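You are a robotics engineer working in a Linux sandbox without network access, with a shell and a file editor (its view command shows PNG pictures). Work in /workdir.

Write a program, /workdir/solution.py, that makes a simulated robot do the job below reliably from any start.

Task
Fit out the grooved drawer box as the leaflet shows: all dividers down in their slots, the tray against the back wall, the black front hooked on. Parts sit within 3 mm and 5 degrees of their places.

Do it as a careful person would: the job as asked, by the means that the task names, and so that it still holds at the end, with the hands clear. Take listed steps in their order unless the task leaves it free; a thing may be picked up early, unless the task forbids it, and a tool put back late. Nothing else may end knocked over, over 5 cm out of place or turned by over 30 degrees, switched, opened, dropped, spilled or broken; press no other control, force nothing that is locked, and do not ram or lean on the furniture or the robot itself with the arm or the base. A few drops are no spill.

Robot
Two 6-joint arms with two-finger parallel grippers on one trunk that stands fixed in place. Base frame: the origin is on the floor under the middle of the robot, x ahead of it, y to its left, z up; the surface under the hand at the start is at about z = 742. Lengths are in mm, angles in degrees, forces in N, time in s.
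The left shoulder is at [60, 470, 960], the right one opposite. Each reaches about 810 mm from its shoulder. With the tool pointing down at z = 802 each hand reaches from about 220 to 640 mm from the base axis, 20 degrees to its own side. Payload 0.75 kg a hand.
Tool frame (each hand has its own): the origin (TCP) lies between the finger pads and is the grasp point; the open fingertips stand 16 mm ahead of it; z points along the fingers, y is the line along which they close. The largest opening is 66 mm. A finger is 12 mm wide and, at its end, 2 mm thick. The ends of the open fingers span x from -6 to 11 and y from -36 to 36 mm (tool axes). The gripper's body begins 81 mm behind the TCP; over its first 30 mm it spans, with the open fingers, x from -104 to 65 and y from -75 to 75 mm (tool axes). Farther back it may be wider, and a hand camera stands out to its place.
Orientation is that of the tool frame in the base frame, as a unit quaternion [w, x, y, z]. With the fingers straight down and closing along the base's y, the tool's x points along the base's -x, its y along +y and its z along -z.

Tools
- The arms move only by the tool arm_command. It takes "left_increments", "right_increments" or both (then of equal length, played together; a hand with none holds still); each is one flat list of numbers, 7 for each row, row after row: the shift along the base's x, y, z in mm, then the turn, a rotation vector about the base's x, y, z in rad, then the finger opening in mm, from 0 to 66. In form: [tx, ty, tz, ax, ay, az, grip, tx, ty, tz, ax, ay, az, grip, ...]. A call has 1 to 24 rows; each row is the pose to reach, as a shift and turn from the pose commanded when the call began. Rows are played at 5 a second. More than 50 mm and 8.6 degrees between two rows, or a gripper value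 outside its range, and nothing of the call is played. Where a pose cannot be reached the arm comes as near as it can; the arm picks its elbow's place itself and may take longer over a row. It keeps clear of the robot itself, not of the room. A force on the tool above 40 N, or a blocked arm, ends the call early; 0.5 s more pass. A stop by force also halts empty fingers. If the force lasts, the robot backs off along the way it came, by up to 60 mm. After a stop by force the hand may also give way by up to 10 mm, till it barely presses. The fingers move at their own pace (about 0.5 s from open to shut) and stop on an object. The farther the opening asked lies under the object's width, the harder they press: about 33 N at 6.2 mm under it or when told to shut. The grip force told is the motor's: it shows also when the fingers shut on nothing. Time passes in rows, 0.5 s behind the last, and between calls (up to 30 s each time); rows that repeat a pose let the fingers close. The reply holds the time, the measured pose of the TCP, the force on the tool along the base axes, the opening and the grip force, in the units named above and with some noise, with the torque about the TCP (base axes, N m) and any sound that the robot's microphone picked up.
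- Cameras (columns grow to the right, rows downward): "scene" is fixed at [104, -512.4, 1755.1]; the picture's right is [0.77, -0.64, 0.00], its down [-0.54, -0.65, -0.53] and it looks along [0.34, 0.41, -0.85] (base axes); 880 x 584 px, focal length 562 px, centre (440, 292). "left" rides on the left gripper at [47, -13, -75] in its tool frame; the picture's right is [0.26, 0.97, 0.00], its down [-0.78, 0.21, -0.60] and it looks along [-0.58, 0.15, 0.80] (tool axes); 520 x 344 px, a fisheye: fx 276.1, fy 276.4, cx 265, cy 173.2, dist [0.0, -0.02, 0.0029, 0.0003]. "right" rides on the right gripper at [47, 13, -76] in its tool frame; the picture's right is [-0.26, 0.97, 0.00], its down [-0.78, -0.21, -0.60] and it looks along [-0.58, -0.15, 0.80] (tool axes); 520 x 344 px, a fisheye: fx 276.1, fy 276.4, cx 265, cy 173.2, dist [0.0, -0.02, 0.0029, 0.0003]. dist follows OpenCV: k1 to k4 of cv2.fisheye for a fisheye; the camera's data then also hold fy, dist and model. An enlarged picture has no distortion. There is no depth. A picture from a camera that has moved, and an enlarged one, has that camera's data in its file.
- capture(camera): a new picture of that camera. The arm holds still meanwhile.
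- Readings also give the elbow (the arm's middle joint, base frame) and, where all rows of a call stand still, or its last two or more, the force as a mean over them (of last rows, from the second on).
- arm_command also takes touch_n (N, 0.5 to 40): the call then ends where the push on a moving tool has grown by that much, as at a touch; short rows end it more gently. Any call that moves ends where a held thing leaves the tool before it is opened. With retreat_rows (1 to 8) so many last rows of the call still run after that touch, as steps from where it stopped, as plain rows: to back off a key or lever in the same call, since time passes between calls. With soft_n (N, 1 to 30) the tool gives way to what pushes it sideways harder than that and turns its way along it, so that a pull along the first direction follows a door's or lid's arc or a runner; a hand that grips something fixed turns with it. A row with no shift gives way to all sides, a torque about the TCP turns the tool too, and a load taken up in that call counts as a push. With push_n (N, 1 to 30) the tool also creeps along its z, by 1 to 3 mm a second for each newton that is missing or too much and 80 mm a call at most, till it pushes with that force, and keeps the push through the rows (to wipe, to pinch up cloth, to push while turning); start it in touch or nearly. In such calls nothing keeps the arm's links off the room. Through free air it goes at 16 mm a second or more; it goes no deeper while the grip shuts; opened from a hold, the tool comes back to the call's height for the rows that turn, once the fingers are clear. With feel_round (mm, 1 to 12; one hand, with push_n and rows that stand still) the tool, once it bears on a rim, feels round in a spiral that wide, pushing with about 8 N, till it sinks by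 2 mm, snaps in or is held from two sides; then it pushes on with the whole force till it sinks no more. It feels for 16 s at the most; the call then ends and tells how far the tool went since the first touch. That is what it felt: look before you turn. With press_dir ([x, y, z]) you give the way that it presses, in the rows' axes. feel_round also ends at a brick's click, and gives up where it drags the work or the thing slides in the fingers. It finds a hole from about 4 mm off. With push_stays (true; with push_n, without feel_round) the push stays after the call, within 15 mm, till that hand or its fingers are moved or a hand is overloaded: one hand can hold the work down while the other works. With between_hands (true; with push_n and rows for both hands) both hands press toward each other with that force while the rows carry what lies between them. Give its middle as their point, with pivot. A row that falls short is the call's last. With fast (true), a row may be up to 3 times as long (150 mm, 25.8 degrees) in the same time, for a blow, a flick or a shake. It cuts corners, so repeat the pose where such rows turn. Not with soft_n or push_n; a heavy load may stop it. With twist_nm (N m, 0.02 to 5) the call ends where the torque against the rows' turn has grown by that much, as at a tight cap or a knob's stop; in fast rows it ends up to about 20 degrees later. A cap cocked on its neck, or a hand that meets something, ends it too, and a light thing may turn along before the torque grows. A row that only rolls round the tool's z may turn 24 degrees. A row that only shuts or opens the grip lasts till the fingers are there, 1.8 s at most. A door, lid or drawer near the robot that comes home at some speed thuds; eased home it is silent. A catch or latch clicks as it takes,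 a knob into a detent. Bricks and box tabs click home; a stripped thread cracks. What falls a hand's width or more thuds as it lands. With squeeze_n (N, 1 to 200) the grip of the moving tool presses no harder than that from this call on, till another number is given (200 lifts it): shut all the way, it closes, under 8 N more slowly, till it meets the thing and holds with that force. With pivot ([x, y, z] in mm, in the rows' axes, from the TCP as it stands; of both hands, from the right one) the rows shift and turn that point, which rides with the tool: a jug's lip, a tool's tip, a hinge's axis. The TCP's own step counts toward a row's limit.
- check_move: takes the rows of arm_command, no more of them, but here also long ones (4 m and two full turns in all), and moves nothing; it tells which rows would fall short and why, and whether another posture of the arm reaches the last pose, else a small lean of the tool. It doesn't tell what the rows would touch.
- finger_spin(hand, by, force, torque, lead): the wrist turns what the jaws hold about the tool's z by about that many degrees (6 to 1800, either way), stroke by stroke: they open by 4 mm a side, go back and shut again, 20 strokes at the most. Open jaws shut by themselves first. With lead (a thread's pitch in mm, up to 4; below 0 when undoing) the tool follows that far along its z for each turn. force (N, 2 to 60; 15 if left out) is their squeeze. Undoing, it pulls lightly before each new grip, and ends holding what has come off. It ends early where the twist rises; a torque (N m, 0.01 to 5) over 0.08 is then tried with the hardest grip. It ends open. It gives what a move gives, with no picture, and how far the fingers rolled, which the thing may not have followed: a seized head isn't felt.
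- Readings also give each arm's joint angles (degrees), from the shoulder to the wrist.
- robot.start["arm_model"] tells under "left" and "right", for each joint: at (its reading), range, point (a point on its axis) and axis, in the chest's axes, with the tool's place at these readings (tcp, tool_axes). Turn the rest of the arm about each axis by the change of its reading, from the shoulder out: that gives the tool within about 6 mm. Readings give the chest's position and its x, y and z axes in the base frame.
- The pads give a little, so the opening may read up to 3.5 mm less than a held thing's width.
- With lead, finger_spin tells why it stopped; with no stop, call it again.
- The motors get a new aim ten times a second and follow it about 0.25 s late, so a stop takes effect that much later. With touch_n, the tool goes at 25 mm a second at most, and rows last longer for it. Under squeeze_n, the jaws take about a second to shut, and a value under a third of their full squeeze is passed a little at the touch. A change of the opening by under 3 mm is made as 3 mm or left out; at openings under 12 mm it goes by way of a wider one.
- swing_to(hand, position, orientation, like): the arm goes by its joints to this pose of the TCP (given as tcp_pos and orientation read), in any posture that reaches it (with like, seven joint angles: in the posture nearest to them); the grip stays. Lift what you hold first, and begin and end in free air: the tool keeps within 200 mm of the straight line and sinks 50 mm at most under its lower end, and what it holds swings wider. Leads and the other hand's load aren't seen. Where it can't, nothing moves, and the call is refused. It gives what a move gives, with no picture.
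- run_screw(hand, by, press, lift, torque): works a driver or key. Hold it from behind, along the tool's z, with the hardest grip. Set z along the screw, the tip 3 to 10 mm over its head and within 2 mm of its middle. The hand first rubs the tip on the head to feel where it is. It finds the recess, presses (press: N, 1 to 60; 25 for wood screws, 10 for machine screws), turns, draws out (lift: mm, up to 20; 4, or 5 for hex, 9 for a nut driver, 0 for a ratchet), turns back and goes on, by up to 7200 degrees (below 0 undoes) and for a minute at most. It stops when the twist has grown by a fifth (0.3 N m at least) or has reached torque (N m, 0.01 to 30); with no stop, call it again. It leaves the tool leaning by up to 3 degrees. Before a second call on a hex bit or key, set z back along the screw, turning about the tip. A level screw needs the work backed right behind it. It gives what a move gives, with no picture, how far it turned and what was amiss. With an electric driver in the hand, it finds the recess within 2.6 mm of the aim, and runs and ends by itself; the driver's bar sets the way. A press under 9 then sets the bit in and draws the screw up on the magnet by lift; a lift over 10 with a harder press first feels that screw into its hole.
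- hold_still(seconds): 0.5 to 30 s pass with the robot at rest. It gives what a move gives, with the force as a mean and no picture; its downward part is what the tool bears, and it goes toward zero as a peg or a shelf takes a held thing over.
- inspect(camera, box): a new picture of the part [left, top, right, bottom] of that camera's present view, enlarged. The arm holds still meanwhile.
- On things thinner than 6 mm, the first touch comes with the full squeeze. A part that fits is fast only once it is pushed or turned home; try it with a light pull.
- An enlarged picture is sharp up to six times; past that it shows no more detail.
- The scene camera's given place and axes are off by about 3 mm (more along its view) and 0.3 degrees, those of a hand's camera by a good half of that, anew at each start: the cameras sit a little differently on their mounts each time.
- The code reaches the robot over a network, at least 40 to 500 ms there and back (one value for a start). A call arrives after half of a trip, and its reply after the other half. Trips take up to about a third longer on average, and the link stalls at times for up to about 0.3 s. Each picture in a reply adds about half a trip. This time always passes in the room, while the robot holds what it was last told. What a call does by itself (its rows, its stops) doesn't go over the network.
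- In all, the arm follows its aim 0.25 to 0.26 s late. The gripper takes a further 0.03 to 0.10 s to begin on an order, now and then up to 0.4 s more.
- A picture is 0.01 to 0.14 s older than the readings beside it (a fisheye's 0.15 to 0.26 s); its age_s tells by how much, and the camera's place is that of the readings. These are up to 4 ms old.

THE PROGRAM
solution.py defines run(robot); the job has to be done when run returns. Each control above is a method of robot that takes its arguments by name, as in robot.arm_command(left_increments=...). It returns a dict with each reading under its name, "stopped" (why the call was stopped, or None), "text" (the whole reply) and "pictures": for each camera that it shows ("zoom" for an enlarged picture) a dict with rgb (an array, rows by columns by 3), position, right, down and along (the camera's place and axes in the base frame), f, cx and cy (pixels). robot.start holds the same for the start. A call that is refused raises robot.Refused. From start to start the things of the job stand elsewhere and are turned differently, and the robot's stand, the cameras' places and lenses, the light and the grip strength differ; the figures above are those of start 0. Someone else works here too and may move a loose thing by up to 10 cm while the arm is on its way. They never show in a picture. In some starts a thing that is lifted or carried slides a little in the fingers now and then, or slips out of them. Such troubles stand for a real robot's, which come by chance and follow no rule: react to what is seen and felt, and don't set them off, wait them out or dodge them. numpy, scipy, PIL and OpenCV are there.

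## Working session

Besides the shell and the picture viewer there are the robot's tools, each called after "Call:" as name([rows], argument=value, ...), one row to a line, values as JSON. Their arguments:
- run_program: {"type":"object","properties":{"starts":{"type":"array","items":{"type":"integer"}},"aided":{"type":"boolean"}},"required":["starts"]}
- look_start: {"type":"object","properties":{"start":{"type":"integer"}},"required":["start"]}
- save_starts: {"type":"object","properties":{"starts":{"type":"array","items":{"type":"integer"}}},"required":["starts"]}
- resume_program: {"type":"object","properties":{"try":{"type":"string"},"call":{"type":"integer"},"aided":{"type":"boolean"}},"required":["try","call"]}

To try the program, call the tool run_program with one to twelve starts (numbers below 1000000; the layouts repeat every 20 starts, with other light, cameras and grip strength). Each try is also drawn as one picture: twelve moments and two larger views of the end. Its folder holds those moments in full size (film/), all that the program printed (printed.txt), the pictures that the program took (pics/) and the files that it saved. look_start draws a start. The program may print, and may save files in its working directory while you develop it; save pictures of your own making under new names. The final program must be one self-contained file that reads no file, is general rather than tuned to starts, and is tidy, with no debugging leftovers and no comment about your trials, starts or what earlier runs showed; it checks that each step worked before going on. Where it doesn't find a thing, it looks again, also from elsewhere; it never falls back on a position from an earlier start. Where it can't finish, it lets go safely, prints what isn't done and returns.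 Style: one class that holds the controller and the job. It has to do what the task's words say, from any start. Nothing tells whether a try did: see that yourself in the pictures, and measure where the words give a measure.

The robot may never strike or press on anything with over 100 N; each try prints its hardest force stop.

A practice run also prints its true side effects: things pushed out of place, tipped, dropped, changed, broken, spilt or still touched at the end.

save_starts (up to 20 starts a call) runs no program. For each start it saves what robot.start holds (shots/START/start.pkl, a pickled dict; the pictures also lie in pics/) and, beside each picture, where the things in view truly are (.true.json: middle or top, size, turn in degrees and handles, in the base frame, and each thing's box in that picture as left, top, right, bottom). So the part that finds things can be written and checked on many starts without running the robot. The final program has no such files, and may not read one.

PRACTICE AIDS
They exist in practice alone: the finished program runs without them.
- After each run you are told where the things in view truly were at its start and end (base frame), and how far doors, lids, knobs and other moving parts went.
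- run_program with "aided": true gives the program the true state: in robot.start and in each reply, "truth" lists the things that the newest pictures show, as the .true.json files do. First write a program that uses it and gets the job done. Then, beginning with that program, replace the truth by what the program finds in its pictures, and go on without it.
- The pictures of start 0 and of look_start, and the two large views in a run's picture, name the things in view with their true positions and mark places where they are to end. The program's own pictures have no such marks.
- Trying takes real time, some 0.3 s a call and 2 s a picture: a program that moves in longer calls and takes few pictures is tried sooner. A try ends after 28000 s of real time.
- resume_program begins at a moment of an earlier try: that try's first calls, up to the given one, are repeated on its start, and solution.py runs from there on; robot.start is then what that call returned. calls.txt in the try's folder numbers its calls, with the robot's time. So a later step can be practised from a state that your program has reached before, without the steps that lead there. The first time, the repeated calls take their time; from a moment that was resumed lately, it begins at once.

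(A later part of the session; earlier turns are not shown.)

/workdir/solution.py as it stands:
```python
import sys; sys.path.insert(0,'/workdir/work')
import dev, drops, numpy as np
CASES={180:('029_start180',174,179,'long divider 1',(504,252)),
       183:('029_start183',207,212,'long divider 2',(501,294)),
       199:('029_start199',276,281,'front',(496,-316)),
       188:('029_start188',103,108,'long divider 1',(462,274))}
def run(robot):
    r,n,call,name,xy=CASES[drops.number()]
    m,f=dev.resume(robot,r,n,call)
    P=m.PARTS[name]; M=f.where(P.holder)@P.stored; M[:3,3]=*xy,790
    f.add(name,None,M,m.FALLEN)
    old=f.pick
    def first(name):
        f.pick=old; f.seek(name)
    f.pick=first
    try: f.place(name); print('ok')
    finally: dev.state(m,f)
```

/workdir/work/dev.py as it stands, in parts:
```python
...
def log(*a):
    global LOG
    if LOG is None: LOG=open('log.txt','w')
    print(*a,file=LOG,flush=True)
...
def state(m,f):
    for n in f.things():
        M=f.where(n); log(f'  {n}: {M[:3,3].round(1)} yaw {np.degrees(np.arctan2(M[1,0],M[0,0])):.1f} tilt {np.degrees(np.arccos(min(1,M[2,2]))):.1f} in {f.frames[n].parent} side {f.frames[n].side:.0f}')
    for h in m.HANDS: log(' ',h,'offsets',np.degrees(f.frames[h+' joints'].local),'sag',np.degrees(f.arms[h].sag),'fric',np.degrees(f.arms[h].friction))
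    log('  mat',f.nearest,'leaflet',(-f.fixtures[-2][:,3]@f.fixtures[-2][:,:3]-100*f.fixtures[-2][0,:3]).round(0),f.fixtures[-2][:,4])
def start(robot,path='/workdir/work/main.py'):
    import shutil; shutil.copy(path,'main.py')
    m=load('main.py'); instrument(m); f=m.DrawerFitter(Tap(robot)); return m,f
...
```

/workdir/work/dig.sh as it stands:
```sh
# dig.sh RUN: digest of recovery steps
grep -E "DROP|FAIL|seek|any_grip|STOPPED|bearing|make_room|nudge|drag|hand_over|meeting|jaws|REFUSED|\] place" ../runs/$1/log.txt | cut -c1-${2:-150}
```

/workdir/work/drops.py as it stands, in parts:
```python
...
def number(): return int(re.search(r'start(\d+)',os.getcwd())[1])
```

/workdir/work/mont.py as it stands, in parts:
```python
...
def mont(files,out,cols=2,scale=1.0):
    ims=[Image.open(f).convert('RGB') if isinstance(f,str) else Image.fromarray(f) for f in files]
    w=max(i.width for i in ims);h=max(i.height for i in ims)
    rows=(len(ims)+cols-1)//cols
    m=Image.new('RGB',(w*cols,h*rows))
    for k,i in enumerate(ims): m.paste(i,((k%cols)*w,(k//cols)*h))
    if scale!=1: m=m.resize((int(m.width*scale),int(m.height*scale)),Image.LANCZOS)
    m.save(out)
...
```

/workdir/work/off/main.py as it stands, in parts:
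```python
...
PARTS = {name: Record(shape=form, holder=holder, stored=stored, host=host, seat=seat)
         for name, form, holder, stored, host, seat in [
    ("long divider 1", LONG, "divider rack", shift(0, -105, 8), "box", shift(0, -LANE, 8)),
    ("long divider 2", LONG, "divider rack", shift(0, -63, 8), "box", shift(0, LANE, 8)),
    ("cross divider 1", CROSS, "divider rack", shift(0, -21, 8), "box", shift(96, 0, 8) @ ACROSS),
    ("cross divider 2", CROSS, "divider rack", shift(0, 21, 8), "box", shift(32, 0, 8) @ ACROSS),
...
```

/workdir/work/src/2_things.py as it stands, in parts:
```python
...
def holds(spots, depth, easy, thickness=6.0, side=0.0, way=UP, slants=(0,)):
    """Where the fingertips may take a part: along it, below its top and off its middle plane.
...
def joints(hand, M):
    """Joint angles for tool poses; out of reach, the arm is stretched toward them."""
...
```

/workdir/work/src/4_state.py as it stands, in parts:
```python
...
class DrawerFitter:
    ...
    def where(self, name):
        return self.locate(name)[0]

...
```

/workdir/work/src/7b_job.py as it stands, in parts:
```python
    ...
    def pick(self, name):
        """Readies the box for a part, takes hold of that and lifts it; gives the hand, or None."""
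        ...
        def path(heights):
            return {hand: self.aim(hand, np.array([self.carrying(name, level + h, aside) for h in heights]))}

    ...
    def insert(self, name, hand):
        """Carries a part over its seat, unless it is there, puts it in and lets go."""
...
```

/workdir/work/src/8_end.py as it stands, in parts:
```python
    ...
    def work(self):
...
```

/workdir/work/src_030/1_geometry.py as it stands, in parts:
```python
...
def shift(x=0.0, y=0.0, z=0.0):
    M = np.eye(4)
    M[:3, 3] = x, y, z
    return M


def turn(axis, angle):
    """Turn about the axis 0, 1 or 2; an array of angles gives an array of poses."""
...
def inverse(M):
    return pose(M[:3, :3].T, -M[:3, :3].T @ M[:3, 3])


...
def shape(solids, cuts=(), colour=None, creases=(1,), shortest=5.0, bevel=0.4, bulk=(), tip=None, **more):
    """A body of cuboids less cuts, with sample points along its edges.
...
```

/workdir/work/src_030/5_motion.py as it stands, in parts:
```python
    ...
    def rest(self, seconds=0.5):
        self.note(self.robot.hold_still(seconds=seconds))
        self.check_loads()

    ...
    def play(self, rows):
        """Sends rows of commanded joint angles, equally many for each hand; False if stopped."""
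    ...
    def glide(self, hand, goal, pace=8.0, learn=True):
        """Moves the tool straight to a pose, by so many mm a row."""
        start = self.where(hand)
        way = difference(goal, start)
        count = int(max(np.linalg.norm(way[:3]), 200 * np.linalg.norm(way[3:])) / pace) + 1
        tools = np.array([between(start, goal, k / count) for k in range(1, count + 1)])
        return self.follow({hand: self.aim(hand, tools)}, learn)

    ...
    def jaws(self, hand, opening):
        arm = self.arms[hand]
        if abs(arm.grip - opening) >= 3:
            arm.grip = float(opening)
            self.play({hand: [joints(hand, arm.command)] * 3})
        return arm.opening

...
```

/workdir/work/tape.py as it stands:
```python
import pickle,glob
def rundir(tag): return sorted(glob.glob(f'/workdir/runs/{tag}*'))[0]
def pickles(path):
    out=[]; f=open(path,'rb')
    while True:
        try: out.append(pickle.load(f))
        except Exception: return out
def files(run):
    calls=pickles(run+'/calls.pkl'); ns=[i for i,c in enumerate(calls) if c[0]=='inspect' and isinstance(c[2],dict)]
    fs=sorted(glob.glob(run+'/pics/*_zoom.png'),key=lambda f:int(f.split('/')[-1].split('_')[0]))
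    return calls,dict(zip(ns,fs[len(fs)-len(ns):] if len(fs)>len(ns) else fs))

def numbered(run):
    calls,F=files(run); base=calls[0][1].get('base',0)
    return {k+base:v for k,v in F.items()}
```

Call:
resume_program(try="029_start199", call=281, aided=true)

```text
start 199: the program ran to its end; ended at 1074 s after 151 calls; force stops 0; side effects: none; picture: runs/034_start199/film.png
truly, at the start (base frame, mm): grooved drawer box middle [502.0, 31.0, 784.0], turned 177.0 degrees; long divider middle [471.0, 259.0, 769.0], turned 8.0 degrees; cross divider middle [459.0, 343.0, 769.0], turned 8.0 degrees; short divider middle [447.0, 426.0, 769.0], turned 8.0 degrees; long divider middle [465.0, 301.0, 769.0], turned 8.0 degrees; cross divider middle [453.0, 384.0, 769.0], turned 8.0 degrees; short divider middle [441.0, 467.0, 769.0], turned 8.0 degrees; top tray middle [570.0, -455.0, 755.0], turned -97.0 degrees; tray divider middle [377.0, -410.0, 761.0], turned -9.0 degrees; tray divider middle [370.0, -453.0, 761.0], turned -9.0 degrees; hook-on drawer front middle [494.0, -305.0, 805.0], turned -91.0 degrees; front holder middle [494.0, -306.0, 754.0], turned -91.0 degrees; divider holder middle [456.0, 363.0, 751.0], turned -82.0 degrees; small holder middle [373.0, -432.0, 747.0], turned -99.0 degrees
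truly, at the end (base frame, mm): grooved drawer box middle [390.0, -79.0, 784.0], turned 166.0 degrees; long divider middle [400.0, -43.0, 771.0], turned -13.0 degrees; cross divider middle [459.0, 343.0, 769.0], turned 7.0 degrees; short divider middle [447.0, 426.0, 769.0], turned 8.0 degrees; long divider middle [465.0, 313.0, 765.0], turned 5.0 degrees; cross divider middle [453.0, 384.0, 769.0], turned 8.0 degrees; short divider middle [441.0, 467.0, 769.0], turned 8.0 degrees; top tray middle [570.0, -455.0, 755.0], turned -97.0 degrees; tray divider middle [377.0, -410.0, 761.0], turned -9.0 degrees; tray divider middle [370.0, -453.0, 761.0], turned -9.0 degrees; hook-on drawer front middle [568.0, -121.0, 801.0], turned 166.0 degrees; front holder middle [493.0, -308.0, 754.0], turned -93.0 degrees; drawer leaflet middle [848.0, -54.0, 873.0], turned -92.0 degrees; divider holder middle [456.0, 363.0, 751.0], turned -82.0 degrees; small holder middle [373.0, -432.0, 747.0], turned -99.0 degrees
truly, parts that move: white mailer left inner wall turns from 90 (shut) to 0 (open) degrees: 0 at the start, 0 to 0 on the way, 0 at the end; white mailer left wall top turns from 90 (shut) to 0 (open) degrees: 0 at the start, 0 to 0 on the way, 0 at the end; white mailer left front ear turns from 90 (shut) to 0 (open) degrees: -0 at the start, -0 to -0 on the way, -0 at the end; white mailer left outer wall turns from 90 (shut) to 0 (open) degrees: 0 at the start, 0 to 0 on the way, 0 at the end
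ok
```

```bash
cd /workdir/work; sh dig.sh $(ls ../runs | tail -1)
```

```text
[282 t708] place front
[282 t708] seek front
   seek -> box front [ 497. -316.  778.] tilt 87 truth hook-on drawer front [496.0, -316.0, 780.0] 87 7.7s
   any_grip right cost 3.3 tip [  0. -15.  58.] z [ 0.  1. -0.] w 30.0 0.2s
    [313] jaws right 29.2 27.7N
[314 t776] hand_over front right
   meeting at [ 330.  -19. 1031.] tip [ 0. -0. 22.] z [0. 0. 1.] w 18 tools [-0.    0.71 -0.71] [-0.   -0.71 -0.71] 0.2s
   meeting at [ 330.  -19. 1031.] tip [ 0. -0. 22.] z [0. 0. 1.] w 18 tools [ 0.01  0.73 -0.69] [-0.   -0.71 -0.71] 0.2s
    [344] jaws left 18.7 28.2N
   hand_over -> left 6.1s
[346 t865] hand_over front left
   meeting at [ 400.  -23. 1034.] tip [ 0.  0. 93.] z [ 0.64  0.   -0.77] w 18 tools [ 0.   -0.64 -0.77] [0.   0.98 0.17] 0.2s
   meeting at [ 400.  -23. 1034.] tip [ 0.  0. 93.] z [ 0.64  0.   -0.77] w 18 tools [ 0.   -0.64 -0.77] [0.   0.98 0.17] 0.2s
    [381] jaws right 18.7 27.7N
   hand_over -> right 8.3s
```

```bash
cd /workdir/work; cat > sol_drop3.py <<'E'
import sys; sys.path.insert(0,'/workdir/work')
import dev, drops, numpy as np
def run(robot):
    m,f=dev.start(robot); n=drops.number(); rng=np.random.default_rng(n); pick=f.pick
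    kinds={name:rng.choice(['lift','carry','none'],p=[.5,.25,.25]) for name in m.PARTS} if n>211 else {}
    todo={k for k,v in kinds.items() if v=='lift'}
    def staged(name):
        hand=pick(name)
        if hand and name in todo and not f.fallen:
            todo.remove(name); M=f.where(name); a=f.arms[hand]
            side=rng.choice([-1,1])*rng.uniform(4,14)*(2 if name=='front' else 1)
            f.glide(hand,M@m.shift(rng.normal(0,8),side,0)@m.turn(0,rng.normal(0,6)*m.DEG)@m.turn(2,rng.normal(0,2)*m.DEG)@m.inverse(M)@f.where(hand))
            dev.log(f'[{f.robot.n} t0] DROP lift',name,round(side))
            a.grip=m.PARTS[name].shape.holds.thickness+10; f.play({hand:[m.joints(hand,a.command)]*2}); f.jaws(hand,0); f.rest()
        return hand
    f.pick=staged
    drops.arm(m,f,{k:(2,rng.uniform(.1,.6)) for k,v in kinds.items() if v=='carry'})
    try: f.work()
    finally: dev.state(m,f)
E
cp sol_drop3.py ../solution.py
```

```text
(no output)
```

Call:
run_program(starts=[203,211,212,213,214,215,216,217], aided=true)

```text
start 203: the program ran to its end; ended at 1465 s after 758 calls; force stops 0; side effects: none; picture: runs/035_start203/film.png
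truly, at the start (base frame, mm): grooved drawer box middle [491.0, -2.0, 784.0], turned -173.0 degrees; long divider middle [493.0, 236.0, 769.0], turned 9.0 degrees; cross divider middle [481.0, 319.0, 769.0], turned 9.0 degrees; short divider middle [468.0, 402.0, 769.0], turned 9.0 degrees; long divider middle [487.0, 278.0, 769.0], turned 9.0 degrees; cross divider middle [474.0, 361.0, 769.0], turned 9.0 degrees; short divider middle [462.0, 444.0, 769.0], turned 9.0 degrees; top tray middle [558.0, -384.0, 755.0], turned -93.0 degrees; tray divider middle [353.0, -406.0, 761.0], turned -6.0 degrees; tray divider middle [349.0, -450.0, 761.0], turned -6.0 degrees; hook-on drawer front middle [457.0, -274.0, 805.0], turned -90.0 degrees; divider holder middle [478.0, 340.0, 751.0], turned -81.0 degrees; front holder middle [457.0, -275.0, 754.0], turned -90.0 degrees; small holder middle [351.0, -428.0, 747.0], turned -96.0 degrees
truly, at the end (base frame, mm): grooved drawer box middle [399.0, -48.0, 784.0], turned 168.0 degrees; long divider middle [408.0, -12.0, 771.0], turned -13.0 degrees; cross divider middle [306.0, -27.0, 771.0], turned -102.0 degrees; short divider middle [440.0, -16.0, 771.0], turned 78.0 degrees; long divider middle [392.0, -84.0, 771.0], turned -12.0 degrees; cross divider middle [368.0, -41.0, 771.0], turned -103.0 degrees; short divider middle [485.0, -108.0, 771.0], turned -103.0 degrees; top tray middle [297.0, -26.0, 807.0], turned -12.0 degrees; tray divider middle [304.0, 8.0, 809.0], turned -12.0 degrees; tray divider middle [289.0, -60.0, 809.0], turned -13.0 degrees; hook-on drawer front middle [578.0, -86.0, 801.0], turned 167.0 degrees; small holder middle [351.0, -431.0, 747.0], turned -96.0 degrees; spare hinge pack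 middle [470.0, -635.0, 750.0], turned -10.0 degrees; white mailer left inner wall middle [450.0, -746.0, 741.0], turned to 0.0 degrees (shut 90.0, open 0.0); white mailer left front ear middle [353.0, -820.0, 741.0], turned to -0.0 degrees (shut 90.0, open 0.0); white mailer left wall top middle [450.0, -780.0, 741.0], turned to 0.0 degrees (shut 90.0, open 0.0)
truly, parts that move: white mailer left inner wall turns from 90 (shut) to 0 (open) degrees: 0 at the start, 0 to 0 on the way, 0 at the end; white mailer left wall top turns from 90 (shut) to 0 (open) degrees: 0 at the start, 0 to 0 on the way, 0 at the end; white mailer left front ear turns from 90 (shut) to 0 (open) degrees: -0 at the start, -0 to -0 on the way, -0 at the end
All parts are fitted.

start 211: the program ran to its end; ended at 1776 s after 862 calls; force stops 0; side effects: none; picture: runs/035_start211/film.png
truly, at the start (base frame, mm): grooved drawer box middle [476.0, -121.0, 784.0], turned -86.0 degrees; long divider middle [447.0, 155.0, 769.0], turned 14.0 degrees; cross divider middle [427.0, 236.0, 769.0], turned 14.0 degrees; short divider middle [406.0, 318.0, 769.0], turned 14.0 degrees; long divider middle [437.0, 196.0, 769.0], turned 14.0 degrees; cross divider middle [417.0, 277.0, 769.0], turned 14.0 degrees; short divider middle [396.0, 359.0, 769.0], turned 14.0 degrees; top tray middle [540.0, -530.0, 755.0], turned -108.0 degrees; tray divider middle [299.0, -538.0, 761.0], turned 36.0 degrees; tray divider middle [325.0, -574.0, 761.0], turned 36.0 degrees; hook-on drawer front middle [443.0, -386.0, 805.0], turned -88.0 degrees; divider holder middle [422.0, 257.0, 751.0], turned -76.0 degrees; front holder middle [443.0, -387.0, 754.0], turned -88.0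 degrees; drawer leaflet middle [747.0, -107.0, 873.0], turned -89.0 degrees
truly, at the end (base frame, mm): grooved drawer box middle [415.0, -81.0, 784.0], turned 127.0 degrees; long divider middle [445.0, -59.0, 771.0], turned -53.0 degrees; cross divider middle [357.0, -4.0, 771.0], turned -143.0 degrees; short divider middle [467.0, -83.0, 771.0], turned 37.0 degrees; long divider middle [386.0, -104.0, 771.0], turned -53.0 degrees; cross divider middle [396.0, -56.0, 771.0], turned -143.0 degrees; short divider middle [441.0, -183.0, 771.0], turned -143.0 degrees; top tray middle [352.0, 3.0, 807.0], turned -53.0 degrees; tray divider middle [325.0, -18.0, 809.0], turned 127.0 degrees; tray divider middle [380.0, 23.0, 809.0], turned 127.0 degrees; hook-on drawer front middle [525.0, -228.0, 801.0], turned 127.0 degrees; small holder middle [314.0, -558.0, 747.0], turned -54.0 degrees; spare hinge pack middle [420.0, -735.0, 750.0], turned -10.0 degrees; divider holder middle [422.0, 261.0, 751.0], turned -76.0 degrees
truly, parts that move: white mailer left inner wall turns from 90 (shut) to 0 (open) degrees: 0 at the start, 0 to 0 on the way, 0 at the end; white mailer left front ear turns from 90 (shut) to 0 (open) degrees: -0 at the start, -0 to -0 on the way, -0 at the end; white mailer left wall top turns from 90 (shut) to 0 (open) degrees: 0 at the start, 0 to 0 on the way, 0 at the end; white mailer left outer wall turns from 90 (shut) to 0 (open) degrees: 0 at the start, 0 to 0 on the way, 0 at the end
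All parts are fitted.

start 212: the program ran to its end; ended at 2436 s after 1081 calls; force stops 0; side effects: none; picture: runs/035_start212/film.png
truly, at the start (base frame, mm): grooved drawer box middle [550.0, 36.0, 784.0], turned 60.0 degrees; long divider middle [571.0, 319.0, 769.0], turned 5.0 degrees; cross divider middle [565.0, 403.0, 769.0], turned 5.0 degrees; short divider middle [558.0, 487.0, 769.0], turned 5.0 degrees; long divider middle [568.0, 361.0, 769.0], turned 5.0 degrees; cross divider middle [561.0, 445.0, 769.0], turned 5.0 degrees; short divider middle [555.0, 529.0, 769.0], turned 5.0 degrees; top tray middle [593.0, -394.0, 755.0], turned -91.0 degrees; tray divider middle [405.0, -358.0, 761.0], turned 3.0 degrees; tray divider middle [408.0, -402.0, 761.0], turned 3.0 degrees; hook-on drawer front middle [489.0, -236.0, 805.0], turned -88.0 degrees; front holder middle [489.0, -237.0, 754.0], turned -88.0 degrees; divider holder middle [563.0, 424.0, 751.0], turned -85.0 degrees
truly, at the end (base frame, mm): grooved drawer box middle [436.0, -62.0, 784.0], turned 10.0 degrees; long divider middle [443.0, -99.0, 771.0], turned -170.0 degrees; cross divider middle [531.0, -46.0, 771.0], turned 100.0 degrees; short divider middle [412.0, -108.0, 771.0], turned -80.0 degrees; long divider middle [430.0, -26.0, 771.0], turned 10.0 degrees; cross divider middle [468.0, -57.0, 771.0], turned -80.0 degrees; short divider middle [334.0, -39.0, 771.0], turned 99.0 degrees; top tray middle [540.0, -43.0, 807.0], turned 10.0 degrees; tray divider middle [405.0, -358.0, 761.0], turned 3.0 degrees; tray divider middle [528.0, -193.0, 747.0], turned -177.0 degrees; hook-on drawer front middle [489.0, -236.0, 805.0], turned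 -88.0 degrees; white mailer left front ear middle [403.0, -770.0, 741.0], turned to -0.0 degrees (shut 90.0, open 0.0); white mailer left inner wall middle [500.0, -696.0, 741.0], turned to 0.0 degrees (shut 90.0, open 0.0); divider holder middle [563.0, 420.0, 751.0], turned -85.0 degrees; white mailer left wall top middle [500.0, -730.0, 741.0], turned to 0.0 degrees (shut 90.0, open 0.0); white mailer front wall middle [402.0, -905.0, 741.0], turned to 0.0 degrees (shut 90.0, open 0.0)
truly, parts that move: white mailer left inner wall turns from 90 (shut) to 0 (open) degrees: 0 at the start, 0 to 0 on the way, 0 at the end; white mailer left front ear turns from 90 (shut) to 0 (open) degrees: -0 at the start, -0 to -0 on the way, -0 at the end; white mailer left wall top turns from 90 (shut) to 0 (open) degrees: 0 at the start, 0 to 0 on the way, 0 at the end; white mailer left outer wall turns from 90 (shut) to 0 (open) degrees: 0 at the start, 0 to 0 on the way, 0 at the end; white mailer front wall turns from 90 (shut) to 0 (open) degrees: 0 at the start, 0 to 0 on the way, 0 at the end
The long divider 1 slipped out of the fingers.
The long divider 2 slipped out of the fingers.
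The cross divider 1 slipped out of the fingers.
The short divider 1 slipped out of the fingers.
The short divider 2 slipped out of the fingers.
The tray divider 1 slipped out of the fingers.
Stopped: the tray divider 1 fell and was not found again.
Not fitted: tray divider 1, tray divider 2, front

start 213: the program ran to its end; ended at 6088 s after 2363 calls; force stops 0; side effects: none; picture: runs/035_start213/film.png
truly, at the start (base frame, mm): grooved drawer box middle [507.0, 81.0, 784.0], turned -168.0 degrees; long divider middle [570.0, 315.0, 769.0], turned -7.0 degrees; cross divider middle [580.0, 398.0, 769.0], turned -7.0 degrees; short divider middle [591.0, 482.0, 769.0], turned -7.0 degrees; long divider middle [575.0, 357.0, 769.0], turned -7.0 degrees; cross divider middle [586.0, 440.0, 769.0], turned -7.0 degrees; short divider middle [596.0, 523.0, 769.0], turned -7.0 degrees; top tray middle [573.0, -392.0, 755.0], turned 103.0 degrees; tray divider middle [363.0, -326.0, 761.0], turned 14.0 degrees; tray divider middle [373.0, -369.0, 761.0], turned 14.0 degrees; hook-on drawer front middle [507.0, -233.0, 805.0], turned -95.0 degrees; front holder middle [507.0, -234.0, 754.0], turned -95.0 degrees; small holder middle [368.0, -347.0, 747.0], turned -76.0 degrees; divider holder middle [583.0, 419.0, 751.0], turned -97.0 degrees
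truly, at the end (base frame, mm): grooved drawer box middle [421.0, 57.0, 784.0], turned 105.0 degrees; long divider middle [456.0, 66.0, 771.0], turned 105.0 degrees; cross divider middle [395.0, 149.0, 771.0], turned -165.0 degrees; short divider middle [468.0, 35.0, 771.0], turned 15.0 degrees; long divider middle [384.0, 47.0, 771.0], turned -75.0 degrees; cross divider middle [412.0, 87.0, 771.0], turned -165.0 degrees; short divider middle [406.0, -47.0, 771.0], turned -165.0 degrees; top tray middle [393.0, 157.0, 807.0], turned 105.0 degrees; tray divider middle [427.0, 166.0, 809.0], turned -75.0 degrees; tray divider middle [359.0, 148.0, 809.0], turned -75.0 degrees; hook-on drawer front middle [469.0, -120.0, 801.0], turned 105.0 degrees; white mailer left front ear middle [353.0, -770.0, 741.0], turned to -0.0 degrees (shut 90.0, open 0.0); white mailer front wall middle [352.0, -905.0, 741.0], turned to 0.0 degrees (shut 90.0, open 0.0); white mailer left outer wall middle [450.0, -765.0, 741.0], turned to 0.0 degrees (shut 90.0, open 0.0); white mailer left wall top middle [450.0, -730.0, 741.0], turned to 0.0 degrees (shut 90.0, open 0.0); white mailer middle [450.0, -905.0, 741.0], turned -90.0 degrees
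truly, parts that move: white mailer left inner wall turns from 90 (shut) to 0 (open) degrees: 0 at the start, 0 to 0 on the way, 0 at the end; white mailer left wall top turns from 90 (shut) to 0 (open) degrees: 0 at the start, 0 to 0 on the way, 0 at the end; white mailer left front ear turns from 90 (shut) to 0 (open) degrees: -0 at the start, -0 to -0 on the way, -0 at the end; white mailer left outer wall turns from 90 (shut) to 0 (open) degrees: 0 at the start, 0 to 0 on the way, 0 at the end; white mailer front wall turns from 90 (shut) to 0 (open) degrees: 0 at the start, 0 to 0 on the way, 0 at the end; white mailer left back ear turns from 90 (shut) to 0 (open) degrees: 0 at the start, 0 to 0 on the way, 0 at the end
The long divider 1 slipped out of the fingers.
The long divider 2 slipped out of the fingers.
The cross divider 1 slipped out of the fingers.
The cross divider 1 slipped out of the fingers.
The cross divider 2 slipped out of the fingers.
The short divider 1 slipped out of the fingers.
The tray divider 1 slipped out of the fingers.
The tray divider 2 slipped out of the fingers.
The front slipped out of the fingers.
All parts are fitted.

start 214: the program ran to its end; ended at 417 s after 149 calls; force stops 0; side effects: none; picture: runs/035_start214/film.png
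truly, at the start (base frame, mm): grooved drawer box middle [447.0, -89.0, 784.0], turned 3.0 degrees; long divider middle [421.0, 214.0, 769.0], turned -7.0 degrees; cross divider middle [431.0, 297.0, 769.0], turned -7.0 degrees; short divider middle [441.0, 381.0, 769.0], turned -7.0 degrees; long divider middle [426.0, 255.0, 769.0], turned -7.0 degrees; cross divider middle [436.0, 339.0, 769.0], turned -7.0 degrees; short divider middle [446.0, 422.0, 769.0], turned -7.0 degrees; top tray middle [562.0, -474.0, 755.0], turned -91.0 degrees; tray divider middle [329.0, -460.0, 761.0], turned -23.0 degrees; tray divider middle [312.0, -500.0, 761.0], turned -23.0 degrees; hook-on drawer front middle [405.0, -334.0, 805.0], turned -84.0 degrees; divider holder middle [433.0, 318.0, 751.0], turned -97.0 degrees; front holder middle [405.0, -335.0, 754.0], turned -84.0 degrees
truly, at the end (base frame, mm): grooved drawer box middle [375.0, 27.0, 784.0], turned 3.0 degrees; long divider middle [421.0, 175.0, 756.0], turned 0.0 degrees; cross divider middle [431.0, 297.0, 769.0], turned -7.0 degrees; short divider middle [441.0, 380.0, 769.0], turned -7.0 degrees; long divider middle [426.0, 255.0, 769.0], turned -7.0 degrees; cross divider middle [436.0, 339.0, 769.0], turned -7.0 degrees; short divider middle [446.0, 422.0, 769.0], turned -7.0 degrees; top tray middle [562.0, -474.0, 755.0], turned -91.0 degrees; tray divider middle [329.0, -460.0, 761.0], turned -23.0 degrees; tray divider middle [312.0, -500.0, 761.0], turned -23.0 degrees; hook-on drawer front middle [405.0, -334.0, 805.0], turned -84.0 degrees; divider holder middle [433.0, 318.0, 751.0], turned -97.0 degrees; small holder middle [321.0, -480.0, 747.0], turned -113.0 degrees; spare hinge pack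 middle [420.0, -685.0, 750.0], turned -10.0 degrees; white mailer left inner wall middle [400.0, -796.0, 741.0], turned to 0.0 degrees (shut 90.0, open 0.0)
truly, parts that move: white mailer left inner wall turns from 90 (shut) to 0 (open) degrees: 0 at the start, 0 to 0 on the way, 0 at the end; white mailer left front ear turns from 90 (shut) to 0 (open) degrees: -0 at the start, -0 to -0 on the way, -0 at the end; white mailer left wall top turns from 90 (shut) to 0 (open) degrees: 0 at the start, 0 to 0 on the way, 0 at the end; white mailer left outer wall turns from 90 (shut) to 0 (open) degrees: 0 at the start, 0 to 0 on the way, 0 at the end
The long divider 1 slipped out of the fingers.
Stopped: the long divider 1 fell and was not found again.
Not fitted: long divider 1, long divider 2, cross divider 1, cross divider 2, short divider 1, short divider 2, tray, tray divider 1, tray divider 2, front

start 215: the program ran to its end; ended at 2011 s after 952 calls; force stops 0; side effects: none; picture: runs/035_start215/film.png
truly, at the start (base frame, mm): grooved drawer box middle [517.0, -114.0, 784.0], turned -175.0 degrees; long divider middle [577.0, 162.0, 769.0], turned -4.0 degrees; cross divider middle [583.0, 246.0, 769.0], turned -4.0 degrees; short divider middle [589.0, 330.0, 769.0], turned -4.0 degrees; long divider middle [580.0, 204.0, 769.0], turned -4.0 degrees; cross divider middle [586.0, 288.0, 769.0], turned -4.0 degrees; short divider middle [591.0, 372.0, 769.0], turned -4.0 degrees; top tray middle [635.0, -517.0, 755.0], turned -94.0 degrees; tray divider middle [432.0, -526.0, 761.0], turned -29.0 degrees; tray divider middle [410.0, -564.0, 761.0], turned -29.0 degrees; hook-on drawer front middle [484.0, -386.0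, 805.0], turned -93.0 degrees; front holder middle [484.0, -387.0, 754.0], turned -93.0 degrees
truly, at the end (base frame, mm): grooved drawer box middle [424.0, -156.0, 784.0], turned 4.0 degrees; long divider middle [427.0, -192.0, 771.0], turned 5.0 degrees; cross divider middle [520.0, -148.0, 771.0], turned -86.0 degrees; short divider middle [396.0, -198.0, 771.0], turned -86.0 degrees; long divider middle [421.0, -119.0, 771.0], turned 5.0 degrees; cross divider middle [456.0, -153.0, 771.0], turned -86.0 degrees; short divider middle [325.0, -123.0, 771.0], turned 94.0 degrees; top tray middle [528.0, -146.0, 807.0], turned -176.0 degrees; tray divider middle [432.0, -525.0, 761.0], turned -29.0 degrees; tray divider middle [482.0, -577.0, 743.0], turned 45.0 degrees; hook-on drawer front middle [484.0, -386.0, 805.0], turned -93.0 degrees; small holder middle [421.0, -545.0, 747.0], turned -119.0 degrees; spare hinge pack middle [470.0, -735.0, 750.0], turned -10.0 degrees; white mailer left front ear middle [353.0, -920.0, 741.0], turned to -0.0 degrees (shut 90.0, open 0.0); white mailer left inner wall middle [450.0, -846.0, 741.0], turned to 0.0 degrees (shut 90.0, open 0.0); white mailer left wall top middle [450.0, -880.0, 741.0], turned to 0.0 degrees (shut 90.0, open 0.0)
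truly, parts that move: white mailer left inner wall turns from 90 (shut) to 0 (open) degrees: 0 at the start, 0 to 0 on the way, 0 at the end; white mailer left front ear turns from 90 (shut) to 0 (open) degrees: -0 at the start, -0 to -0 on the way, -0 at the end; white mailer left wall top turns from 90 (shut) to 0 (open) degrees: 0 at the start, 0 to 0 on the way, 0 at the end
The long divider 2 slipped out of the fingers.
The short divider 1 slipped out of the fingers.
The short divider 2 slipped out of the fingers.
The tray slipped out of the fingers.
The tray divider 1 slipped out of the fingers.
Stopped: the tray divider 1 fell and was not found again.
Not fitted: tray divider 1, tray divider 2, front

start 216: the program ran to its end; ended at 1649 s after 561 calls; force stops 0; side effects: none; picture: runs/035_start216/film.png
truly, at the start (base frame, mm): grooved drawer box middle [495.0, 10.0, 784.0], turned 170.0 degrees; long divider middle [497.0, 261.0, 769.0], turned -7.0 degrees; cross divider middle [507.0, 344.0, 769.0], turned -7.0 degrees; short divider middle [518.0, 428.0, 769.0], turned -7.0 degrees; long divider middle [502.0, 303.0, 769.0], turned -7.0 degrees; cross divider middle [513.0, 386.0, 769.0], turned -7.0 degrees; short divider middle [523.0, 469.0, 769.0], turned -7.0 degrees; top tray middle [625.0, -431.0, 755.0], turned -95.0 degrees; tray divider middle [409.0, -418.0, 761.0], turned 33.0 degrees; tray divider middle [433.0, -454.0, 761.0], turned 33.0 degrees; hook-on drawer front middle [429.0, -294.0, 805.0], turned -92.0 degrees; front holder middle [429.0, -295.0, 754.0], turned -92.0 degrees; small holder middle [421.0, -436.0, 747.0], turned -57.0 degrees; divider holder middle [510.0, 365.0, 751.0],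 turned -97.0 degrees
truly, at the end (base frame, mm): grooved drawer box middle [402.0, 54.0, 784.0], turned -172.0 degrees; long divider middle [396.0, 90.0, 771.0], turned 8.0 degrees; cross divider middle [513.0, 359.0, 765.0], turned -8.0 degrees; short divider middle [520.0, 428.0, 769.0], turned -7.0 degrees; long divider middle [408.0, 17.0, 771.0], turned 8.0 degrees; cross divider middle [514.0, 387.0, 769.0], turned -8.0 degrees; short divider middle [525.0, 470.0, 769.0], turned -7.0 degrees; top tray middle [625.0, -431.0, 755.0], turned -95.0 degrees; tray divider middle [409.0, -418.0, 761.0], turned 33.0 degrees; tray divider middle [433.0, -454.0, 761.0], turned 33.0 degrees; hook-on drawer front middle [429.0, -294.0, 805.0], turned -92.0 degrees; small holder middle [421.0, -436.0, 747.0], turned -57.0 degrees; spare hinge pack middle [470.0, -635.0, 750.0], turned -10.0 degrees; white mailer left inner wall middle [450.0, -746.0, 741.0], turned to 0.0 degrees (shut 90.0, open 0.0); white mailer left front ear middle [353.0, -820.0, 741.0], turned to -0.0 degrees (shut 90.0, open 0.0); white mailer left wall top middle [450.0, -780.0, 741.0], turned to 0.0 degrees (shut 90.0, open 0.0)
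truly, parts that move: white mailer left inner wall turns from 90 (shut) to 0 (open) degrees: 0 at the start, 0 to 0 on the way, 0 at the end; white mailer left wall top turns from 90 (shut) to 0 (open) degrees: 0 at the start, 0 to 0 on the way, 0 at the end; white mailer left front ear turns from 90 (shut) to 0 (open) degrees: -0 at the start, -0 to -0 on the way, -0 at the end
The long divider 2 slipped out of the fingers.
The cross divider 1 slipped out of the fingers.
The cross divider 1 slipped out of the fingers.
Stopped: the cross divider 1 did not go in.
Not fitted: cross divider 1, cross divider 2, short divider 1, short divider 2, tray, tray divider 1, tray divider 2, front

start 217: the program ran to its end; ended at 2729 s after 1200 calls; force stops 0; side effects: none; picture: runs/035_start217/film.png
truly, at the start (base frame, mm): grooved drawer box middle [459.0, -69.0, 784.0], turned -55.0 degrees; long divider middle [491.0, 196.0, 769.0], turned -7.0 degrees; cross divider middle [501.0, 279.0, 769.0], turned -7.0 degrees; short divider middle [510.0, 363.0, 769.0], turned -7.0 degrees; long divider middle [496.0, 238.0, 769.0], turned -7.0 degrees; cross divider middle [505.0, 321.0, 769.0], turned -7.0 degrees; short divider middle [515.0, 404.0, 769.0], turned -7.0 degrees; top tray middle [529.0, -480.0, 755.0], turned -87.0 degrees; tray divider middle [324.0, -442.0, 761.0], turned -16.0 degrees; tray divider middle [312.0, -484.0, 761.0], turned -16.0 degrees; hook-on drawer front middle [437.0, -357.0, 805.0], turned -90.0 degrees; divider holder middle [503.0, 300.0, 751.0], turned -97.0 degrees; front holder middle [437.0, -358.0, 754.0], turned -90.0 degrees
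truly, at the end (base frame, mm): grooved drawer box middle [433.0, -87.0, 784.0], turned -65.0 degrees; long divider middle [399.0, -103.0, 771.0], turned -65.0 degrees; cross divider middle [473.0, -175.0, 771.0], turned 25.0 degrees; short divider middle [383.0, -76.0, 771.0], turned -155.0 degrees; long divider middle [467.0, -72.0, 771.0], turned -65.0 degrees; cross divider middle [446.0, -117.0, 771.0], turned -155.0 degrees; short divider middle [430.0, 17.0, 771.0], turned 25.0 degrees; top tray middle [478.0, -182.0, 807.0], turned 115.0 degrees; tray divider middle [447.0, -197.0, 809.0], turned 115.0 degrees; tray divider middle [510.0, -168.0, 809.0], turned -65.0 degrees; hook-on drawer front middle [356.0, 78.0, 801.0], turned -65.0 degrees; small holder middle [316.0, -467.0, 747.0], turned -104.0 degrees; spare hinge pack middle [420.0, -685.0, 750.0], turned -10.0 degrees; white mailer left inner wall middle [400.0, -796.0, 741.0], turned to 0.0 degrees (shut 90.0, open 0.0); white mailer left wall top middle [400.0, -830.0, 741.0], turned to 0.0 degrees (shut 90.0, open 0.0); divider holder middle [503.0, 302.0, 751.0], turned -97.0 degrees
truly, parts that move: white mailer left inner wall turns from 90 (shut) to 0 (open) degrees: 0 at the start, 0 to 0 on the way, 0 at the end; white mailer left wall top turns from 90 (shut) to 0 (open) degrees: 0 at the start, 0 to 0 on the way, 0 at the end; white mailer left front ear turns from 90 (shut) to 0 (open) degrees: -0 at the start, -0 to -0 on the way, -0 at the end; white mailer left outer wall turns from 90 (shut) to 0 (open) degrees: 0 at the start, 0 to 0 on the way, 0 at the end
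The long divider 2 slipped out of the fingers.
The cross divider 1 slipped out of the fingers.
The cross divider 2 slipped out of the fingers.
The short divider 1 slipped out of the fingers.
The tray slipped out of the fingers.
The tray divider 1 slipped out of the fingers.
The front slipped out of the fingers.
All parts are fitted.
```

```bash
cd /workdir/work; for s in 212 213 214 215 216 217; do echo "=== $s"; sh dig.sh 035_start$s 135 | grep -v "jaws\|meeting\|drag\|\] seek\|hand_over\|\] place\|\] nudge\|STOPPED.*left the tool" | sed 's/seek -> box [a-z]* divider [12]/s>/; s/ truth [a-z -]*/ T/; s/any_grip/ag/'; done
```

```text
=== 212
[94 t0] DROP long divider 1 [496. 197. 876.]
   s> [516. 212. 830.] tilt 90 T[524.0, 209.0, 830.0] 90 4.1s
   ag left cost 3.8 tip [-12.  -9.  21.] z [ 0. -1. -0.] w 42.0 0.7s
[273 t0] DROP lift long divider 2 6
   s> [559. 384. 764.] tilt 90 T[569.0, 379.0, 765.0] 90 3.7s
   ag None
[292 t712] make_room long divider 2
   bearing left tip [ 0.  3. 21.] z [ 0.   -1.    0.01] slide [  4. -40.   0.] 19.7s
   s> [565. 350. 765.] tilt 91 T[576.0, 346.0, 765.0] 90 6.9s
   ag left cost 3.8 tip [-12.  -9.  21.] z [ 0. -1. -0.] w 42.0 0.5s
[482 t0] DROP lift cross divider 1 8
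   s> [540. 374. 764.] tilt 90 T[551.0, 369.0, 765.0] 90 5.8s
   ag left cost 3.7 tip [-42.   9.  21.] z [ 0.  1. -0.] w 42.0 2.8s
[717 t0] DROP lift short divider 1 -6
   s> [549. 484. 778.] tilt 11 T[558.0, 486.0, 769.0] 0 3.5s
[816 t0] DROP lift short divider 2 -5
   seek -> divider rack None [554. 531. 769.] tilt 0 T[555.0, 526.0, 769.0] 0 3.3s
[1027 t0] DROP tray divider 1 [ 479. -199.  950.]
=== 213
[85 t0] DROP long divider 1 [456. 198. 914.]
   s> [457. 169. 804.] tilt 90 T[461.0, 169.0, 802.0] 90 7.9s
   ag left cost 4.0 tip [52. -9. 21.] z [ 0. -1. -0.] w 42.0 0.8s
[233 t0] DROP long divider 2 [483. 185. 876.]
   s> [473. 159. 808.] tilt 84 T[476.0, 158.0, 808.0] 84 3.7s
   ag left cost 4.0 tip [-12.   9.  21.] z [ 0.  1. -0.] w 42.0 0.7s
[930 t0] DROP lift cross divider 1 -8
   s> [574. 417. 767.] tilt 86 T[578.0, 415.0, 765.0] 90 5.4s
   ag None
[947 t2073] make_room cross divider 1
   bearing left tip [ 0. -3. 21.] z [ 0.    1.   -0.07] slide [ -4. -30.   0.] 38.8s
   s> [573. 412. 765.] tilt 90 T[576.0, 410.0, 765.0] 90 4.6s
   ag None
[970 t2163] make_room cross divider 1
   bearing left tip [ 0. -3. 21.] z [ 0.  1. -0.] slide [ -2. -30.   0.] 29.7s
   s> [572. 407. 766.] tilt 86 T[576.0, 405.0, 765.0] 90 5.1s
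   ag None
[992 t2250] make_room cross divider 1
   bearing left tip [ 0. -3. 21.] z [ 0.    1.   -0.07] slide [ -1. -20.   0.] 28.2s
   s> [572. 407. 765.] tilt 90 T[576.0, 405.0, 765.0] 90 4.9s
   ag None
[1015 t2344] make_room cross divider 1
   bearing left tip [ 0. -3. 21.] z [ 0.  1. -0.] slide [ -1. -20.   0.] 22.7s
   s> [573. 405. 765.] tilt 90 T[576.0, 405.0, 765.0] 90 5.2s
   ag None
[1038 t2438] make_room cross divider 1
   bearing left tip [ 0. -3. 21.] z [ 0.  1. -0.] slide [ -1. -20.   0.] 23.7s
   s> [573. 402. 766.] tilt 90 T[576.0, 401.0, 765.0] 90 7.3s
   ag None
[1060 t2527] make_room cross divider 1
   bearing left tip [ 0. -3. 21.] z [ 0.  1. -0.] slide [ -1. -20.   0.] 26.9s
   s> [574. 400. 765.] tilt 90 T[576.0, 401.0, 765.0] 90 4.9s
   ag left cost 6.3 tip [-84.  -2.  21.] z [ 0.34 -0.94 -0.  ] w 42.0 1.6s
   s> [572. 401. 765.] tilt 90 T[575.0, 399.0, 765.0] 90 5.0s
   ag None
[1110 t2676] make_room cross divider 1
   bearing left tip [ 0. -3. 21.] z [ 0.  1. -0.] slide [ -1. -20.   0.] 29.7s
   s> [572. 400. 765.] tilt 90 T[575.0, 399.0, 765.0] 90 4.7s
   ag None
[1133 t2767] make_room cross divider 1
   bearing left tip [ 0. -3. 21.] z [ 0.  1. -0.] slide [ -1. -20.   0.] 26.0s
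   s> [573. 399. 765.] tilt 90 T[575.0, 399.0, 765.0] 90 4.1s
   ag None
[1156 t2859] make_room cross divider 1
   bearing left tip [ 0. -3. 21.] z [ 0.  1. -0.] slide [ 13. -15.   0.] 24.9s
   s> [573. 399. 765.] tilt 88 T[575.0, 399.0, 765.0] 90 4.6s
   ag left cost 5.8 tip [-77.   2.  21.] z [ 0.  1. -0.] w 42.0 1.7s
[1304 t0] DROP lift cross divider 2 -7
   s> [585. 458. 766.] tilt 89 T[589.0, 457.0, 765.0] 90 4.2s
   ag left cost 5.0 tip [-84.   9.  21.] z [ 0.34  0.94 -0.  ] w 42.0 1.2s
[1434 t0] DROP lift short divider 1 -6
   s> [595. 498. 766.] tilt 90 T[599.0, 498.0, 765.0] 90 4.5s
   ag None
[1452 t3631] make_room short divider 1
   bearing left tip [ 0. -3. 21.] z [ 0.  1. -0.] slide [ -4. -30.   0.] 21.1s
   s> [595. 492. 765.] tilt 90 T[599.0, 491.0, 765.0] 90 3.4s
   ag None
[1471 t3705] make_room short divider 1
   bearing left tip [ 0. -3. 21.] z [-0.  1.  0.] slide [ -5. -30.   0.] 14.0s
   s> [595. 488. 765.] tilt 90 T[598.0, 486.0, 765.0] 90 4.4s
   ag None
[1492 t3777] make_room short divider 1
   bearing left tip [ 7. -3. 21.] z [0. 1. 0.] slide [ 3. 20.  0.] 15.9s
   s> [595. 489. 765.] tilt 90 T[599.0, 490.0, 765.0] 90 3.4s
   ag None
[1511 t3846] make_room short divider 1
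   bearing left tip [21. -3. 21.] z [-0.  1. -0.] slide [ 3. 20.  0.] 12.7s
   s> [596. 491. 765.] tilt 90 T[599.0, 491.0, 765.0] 90 3.5s
   ag None
[1531 t3916] make_room short divider 1
   bearing left tip [ 0. -3. 21.] z [0. 1. 0.] slide [ -5. -30.   0.] 15.7s
   s> [595. 485. 765.] tilt 90 T[598.0, 486.0, 765.0] 90 3.3s
   ag None
[1550 t3986] make_room short divider 1
   bearing left tip [-0. -3. 21.] z [-0.  1. -0.] slide [ -4. -20.   0.] 12.6s
   s> [594. 484. 765.] tilt 88 T[598.0, 483.0, 765.0] 90 3.7s
   ag None
[1572 t4059] make_room short divider 1
   bearing left tip [-0. -3. 21.] z [-0.    1.   -0.03] slide [ -4. -20.   0.] 9.7s
   s> [594. 482. 765.] tilt 90 T[597.0, 480.0, 765.0] 90 3.9s
   ag None
[1594 t4131] make_room short divider 1
   bearing left tip [ 0. -3. 21.] z [ 0.  1. -0.] slide [ -4. -20.   0.] 12.4s
   s> [593. 480. 765.] tilt 90 T[597.0, 480.0, 765.0] 90 3.4s
   ag None
[1613 t4197] make_room short divider 1
   bearing left tip [-0. -3. 21.] z [ 0.  1. -0.] slide [-17. -11.   0.] 15.4s
   s> [592. 479. 766.] tilt 90 T[591.0, 480.0, 769.0] 0 4.5s
   ag left cost 5.6 tip [35.  2. 21.] z [ 0.  1. -0.] w 42.0 0.9s
[1934 t0] DROP lift tray divider 1 12
   s> [ 418. -391.  743.] tilt 90 T[417.0, -392.0, 743.0] 90 4.2s
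   ag right cost 4.9 tip [-21.   2.  13.] z [ 0.  1. -0.] w 26.0 0.8s
[2041 t0] DROP lift tray divider 2 -9
   s> [ 371. -325.  760.] tilt 91 T[372.0, -325.0, 758.0] 90 4.4s
   ag right cost 4.0 tip [ 7. -9. 13.] z [ 0. -1. -0.] w 26.0 0.6s
[2221 t0] DROP lift front 15
   seek -> box front [ 475. -310.  773.] tilt 87 T[475.0, -312.0, 774.0] 87 5.4s
   ag right cost 3.3 tip [  0. -15.  58.] z [ 0.  1. -0.] w 30.0 0.2s
=== 214
[91 t0] DROP lift long divider 1 -13
=== 215
[229 t0] DROP lift long divider 2 10
   s> [589. 210. 782.] tilt 0 T[586.0, 213.0, 783.0] 0 4.7s
[510 t0] DROP short divider 1 [566. 240. 857.]
   s> [556. 218. 762.] tilt 88 T[552.0, 221.0, 762.0] 88 4.7s
   ag left cost 4.1 tip [35. -9. 21.] z [ 0.34 -0.94 -0.  ] w 42.0 0.7s
[633 t0] DROP lift short divider 2 -4
   s> [612. 376. 768.] tilt 91 T[608.0, 381.0, 766.0] 89 4.2s
   ag left cost 3.7 tip [-42.   9.  21.] z [ 0.  1. -0.] w 42.0 0.6s
[810 t0] DROP lift tray 9
   seek -> None None [ 621. -512.  755.] tilt 0 T[624.0, -507.0, 755.0] 0 3.8s
[894 t0] DROP tray divider 1 [ 435. -536.  900.]
=== 216
[163 t0] DROP long divider 2 [485. 231. 862.]
   s> [485. 231. 760.] tilt 1 T[480.0, 231.0, 761.0] 0 4.0s
   seek -> divider rack None [513. 345. 769.] tilt 0 T[508.0, 345.0, 769.0] 0 3.3s
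[321 t0] DROP lift cross divider 1 -10
   s> [513. 362. 766.] tilt 91 T[508.0, 360.0, 765.0] 90 3.4s
   ag None
[336 t766] make_room cross divider 1
   bearing left tip [ 0. -3. 21.] z [0.   1.   0.02] slide [ -4. -30.   0.] 44.1s
   s> [513. 358. 765.] tilt 90 T[508.0, 357.0, 765.0] 90 4.0s
   ag None
[359 t859] make_room cross divider 1
   bearing left tip [-0. -3. 21.] z [ 0.    1.   -0.01] slide [16. 12.  0.] 38.4s
   s> [514. 358. 765.] tilt 90 T[509.0, 357.0, 765.0] 90 5.1s
   ag None
[382 t954] make_room cross divider 1
   bearing left tip [-0. -3. 21.] z [ 0.  1. -0.] slide [16. 12.  0.] 50.5s
   s> [513. 358. 765.] tilt 90 T[509.0, 357.0, 765.0] 90 4.8s
   ag None
[405 t1048] make_room cross divider 1
   bearing left tip [-0. -3. 21.] z [ 0.  1. -0.] slide [16. 12.  0.] 49.7s
   s> [514. 358. 767.] tilt 90 T[509.0, 357.0, 765.0] 90 5.3s
   ag None
[428 t1141] make_room cross divider 1
   bearing left tip [ 0. -3. 21.] z [0. 1. 0.] slide [16. 12.  0.] 48.9s
   s> [514. 359. 765.] tilt 90 T[509.0, 358.0, 765.0] 90 4.8s
   ag None
[451 t1232] make_room cross divider 1
   bearing left tip [-0. -3. 21.] z [ 0.  1. -0.] slide [16. 12.  0.] 43.1s
   s> [514. 359. 765.] tilt 90 T[510.0, 358.0, 765.0] 90 4.8s
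   ag None
[474 t1322] make_room cross divider 1
   bearing left tip [ 0. -3. 21.] z [ 0.  1. -0.] slide [16. 12.  0.] 42.0s
   s> [515. 359. 765.] tilt 90 T[510.0, 358.0, 765.0] 90 5.2s
   ag None
[497 t1411] make_room cross divider 1
   bearing left tip [ 0. -3. 21.] z [ 0.  1. -0.] slide [16. 12.  0.] 48.2s
   s> [515. 360. 766.] tilt 90 T[511.0, 359.0, 765.0] 90 5.0s
   ag None
[520 t1503] make_room cross divider 1
   bearing left tip [49. -3. 21.] z [0.   1.   0.01] slide [16. 12.  0.] 54.6s
   s> [520. 392. 811.] tilt 11 T[514.0, 387.0, 769.0] 0 4.4s
=== 217
[168 t0] DROP long divider 2 [421. 104. 911.]
   s> [425. 108. 848.] tilt 0 T[430.0, 107.0, 848.0] 0 4.5s
[282 t0] DROP cross divider 1 [443.  95. 874.]
   s> [410.  99. 826.] tilt 13 T[415.0, 97.0, 826.0] 13 3.9s
[436 t0] DROP cross divider 2 [441. 124. 877.]
   s> [411. 131. 820.] tilt 53 T[416.0, 129.0, 820.0] 52 5.4s
   ag left cost 2.6 tip [77.  4. 24.] z [ 0.    0.42 -0.91] w 6.0 4.4s
[539 t0] DROP lift short divider 1 12
   s> [506. 378. 788.] tilt 8 T[512.0, 378.0, 783.0] 0 4.4s
[737 t0] DROP tray [ 456. -352.  954.]
   seek -> box tray [ 456. -351.  878.] tilt 0 T[461.0, -353.0, 878.0] 0 6.5s
[833 t0] DROP tray divider 1 [ 313. -483.  884.]
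   s> [ 287. -559.  745.] tilt 95 T[292.0, -560.0, 743.0] 90 7.2s
   ag right cost 5.1 tip [-14.   2.  13.] z [ 0.  1. -0.] w 26.0 0.7s
[1065 t0] DROP lift front 20
   seek -> box front [ 401. -500.  765.] tilt 89 T[406.0, -502.0, 766.0] 89 10.4s
   ag right cost 3.3 tip [  0. -15.  58.] z [ 0.  1. -0.] w 30.0 0.3s
```

```bash
cd /workdir/work; cat > n1.py <<'E'
import tape,sys,re,numpy as np
np.set_printoptions(precision=1,suppress=True,linewidth=200)
for tag in sys.argv[1:]:
    run=tape.rundir(tag); calls=tape.pickles(run+'/calls.pkl'); base=calls[0][1].get('base',0); k=0
    for i,(name,kw,r) in enumerate(calls):
        inc=kw.get('left_increments') if isinstance(kw,dict) else None
        if name=='arm_command' and inc and len(inc)==24*7 and inc[6]==0 and abs(inc[23*7+2]+26)<12 and calls[i-1][2]['left_opening']<1:
            k+=1
            if k>3: break
            a,b,c=calls[i-1][2],r,calls[i+1][2]
            print(tag,i+base,'cmd',np.array(inc[21*7:21*7+3]),'moved',np.subtract(b['left_tcp_pos'],a['left_tcp_pos']),'F',a['left_ft_force'],b['left_ft_force'],c['left_ft_force'])
E
python3 n1.py 031_start183 032_start180 035_start212 035_start213 035_start216
python3 - <<'E'
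import tape,mont
ims=[]
for s in 212,214,215:
    F=tape.numbered(tape.rundir(f'035_start{s}')); k=sorted(F)[-12:-6]
    print(s,k); ims+=[F[x] for x in k]
mont.mont(ims,'v.png',6,0.37)
E
```

```text
031_start183 244 cmd [  3.8 -31.2 -30.6] moved [ 13.  -20.1 -19.3] F [1.6, -0.9, -1.4] [-10.9, 8.8, 11.2] [2.4, 0.8, 7.6]
032_start180 202 cmd [ 26.3 -30.6 -30.1] moved [ 29.2 -26.8 -20.4] F [2.5, -0.4, -0.9] [-13.6, 8.1, 7.7] [-3.2, 2.1, 5.8]
035_start212 301 cmd [  2.1 -42.9 -32.6] moved [  7.4 -37.8 -19.8] F [-2.9, -0.2, -2.0] [-13.3, 4.3, 7.1] [11.6, -1.9, 4.2]
035_start213 956 cmd [ -3.6 -31.4 -26.5] moved [ -2.1 -29.6 -24. ] F [-6.4, 0.6, -0.2] [4.5, 0.3, 0.8] [1.4, -0.1, 0.7]
035_start213 978 cmd [ -2.4 -31.6 -32.1] moved [  0.5 -26.5 -20.4] F [3.7, -1.5, -1.0] [-3.1, 1.4, 3.4] [1.9, 1.3, 4.5]
035_start213 1000 cmd [ -0.8 -21.5 -32.3] moved [  1.4 -17.1 -22.4] F [1.4, -0.3, -1.3] [-3.9, 1.2, 0.4] [11.0, -0.7, 1.8]
035_start216 344 cmd [ -5.1 -31.1 -31.4] moved [ -0.4 -24.6 -21.3] F [-2.1, 0.3, -1.5] [-9.7, 5.2, 5.4] [4.1, 0.5, -0.1]
035_start216 367 cmd [ 15.7  13.  -31.1] moved [ 15.    3.5 -21.4] F [1.8, -0.9, -1.6] [-12.2, 0.8, 9.2] [0.8, -1.9, 4.1]
035_start216 390 cmd [ 15.9  12.9 -31.1] moved [ 16.    3.  -20.6] F [2.2, -1.1, -0.9] [-11.8, -0.6, 8.8] [4.0, -3.5, 3.5]
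212 [1038, 1039, 1040, 1049, 1050, 1051]
214 [103, 104, 105, 115, 116, 117]
215 [904, 905, 906, 915, 916, 917]
```

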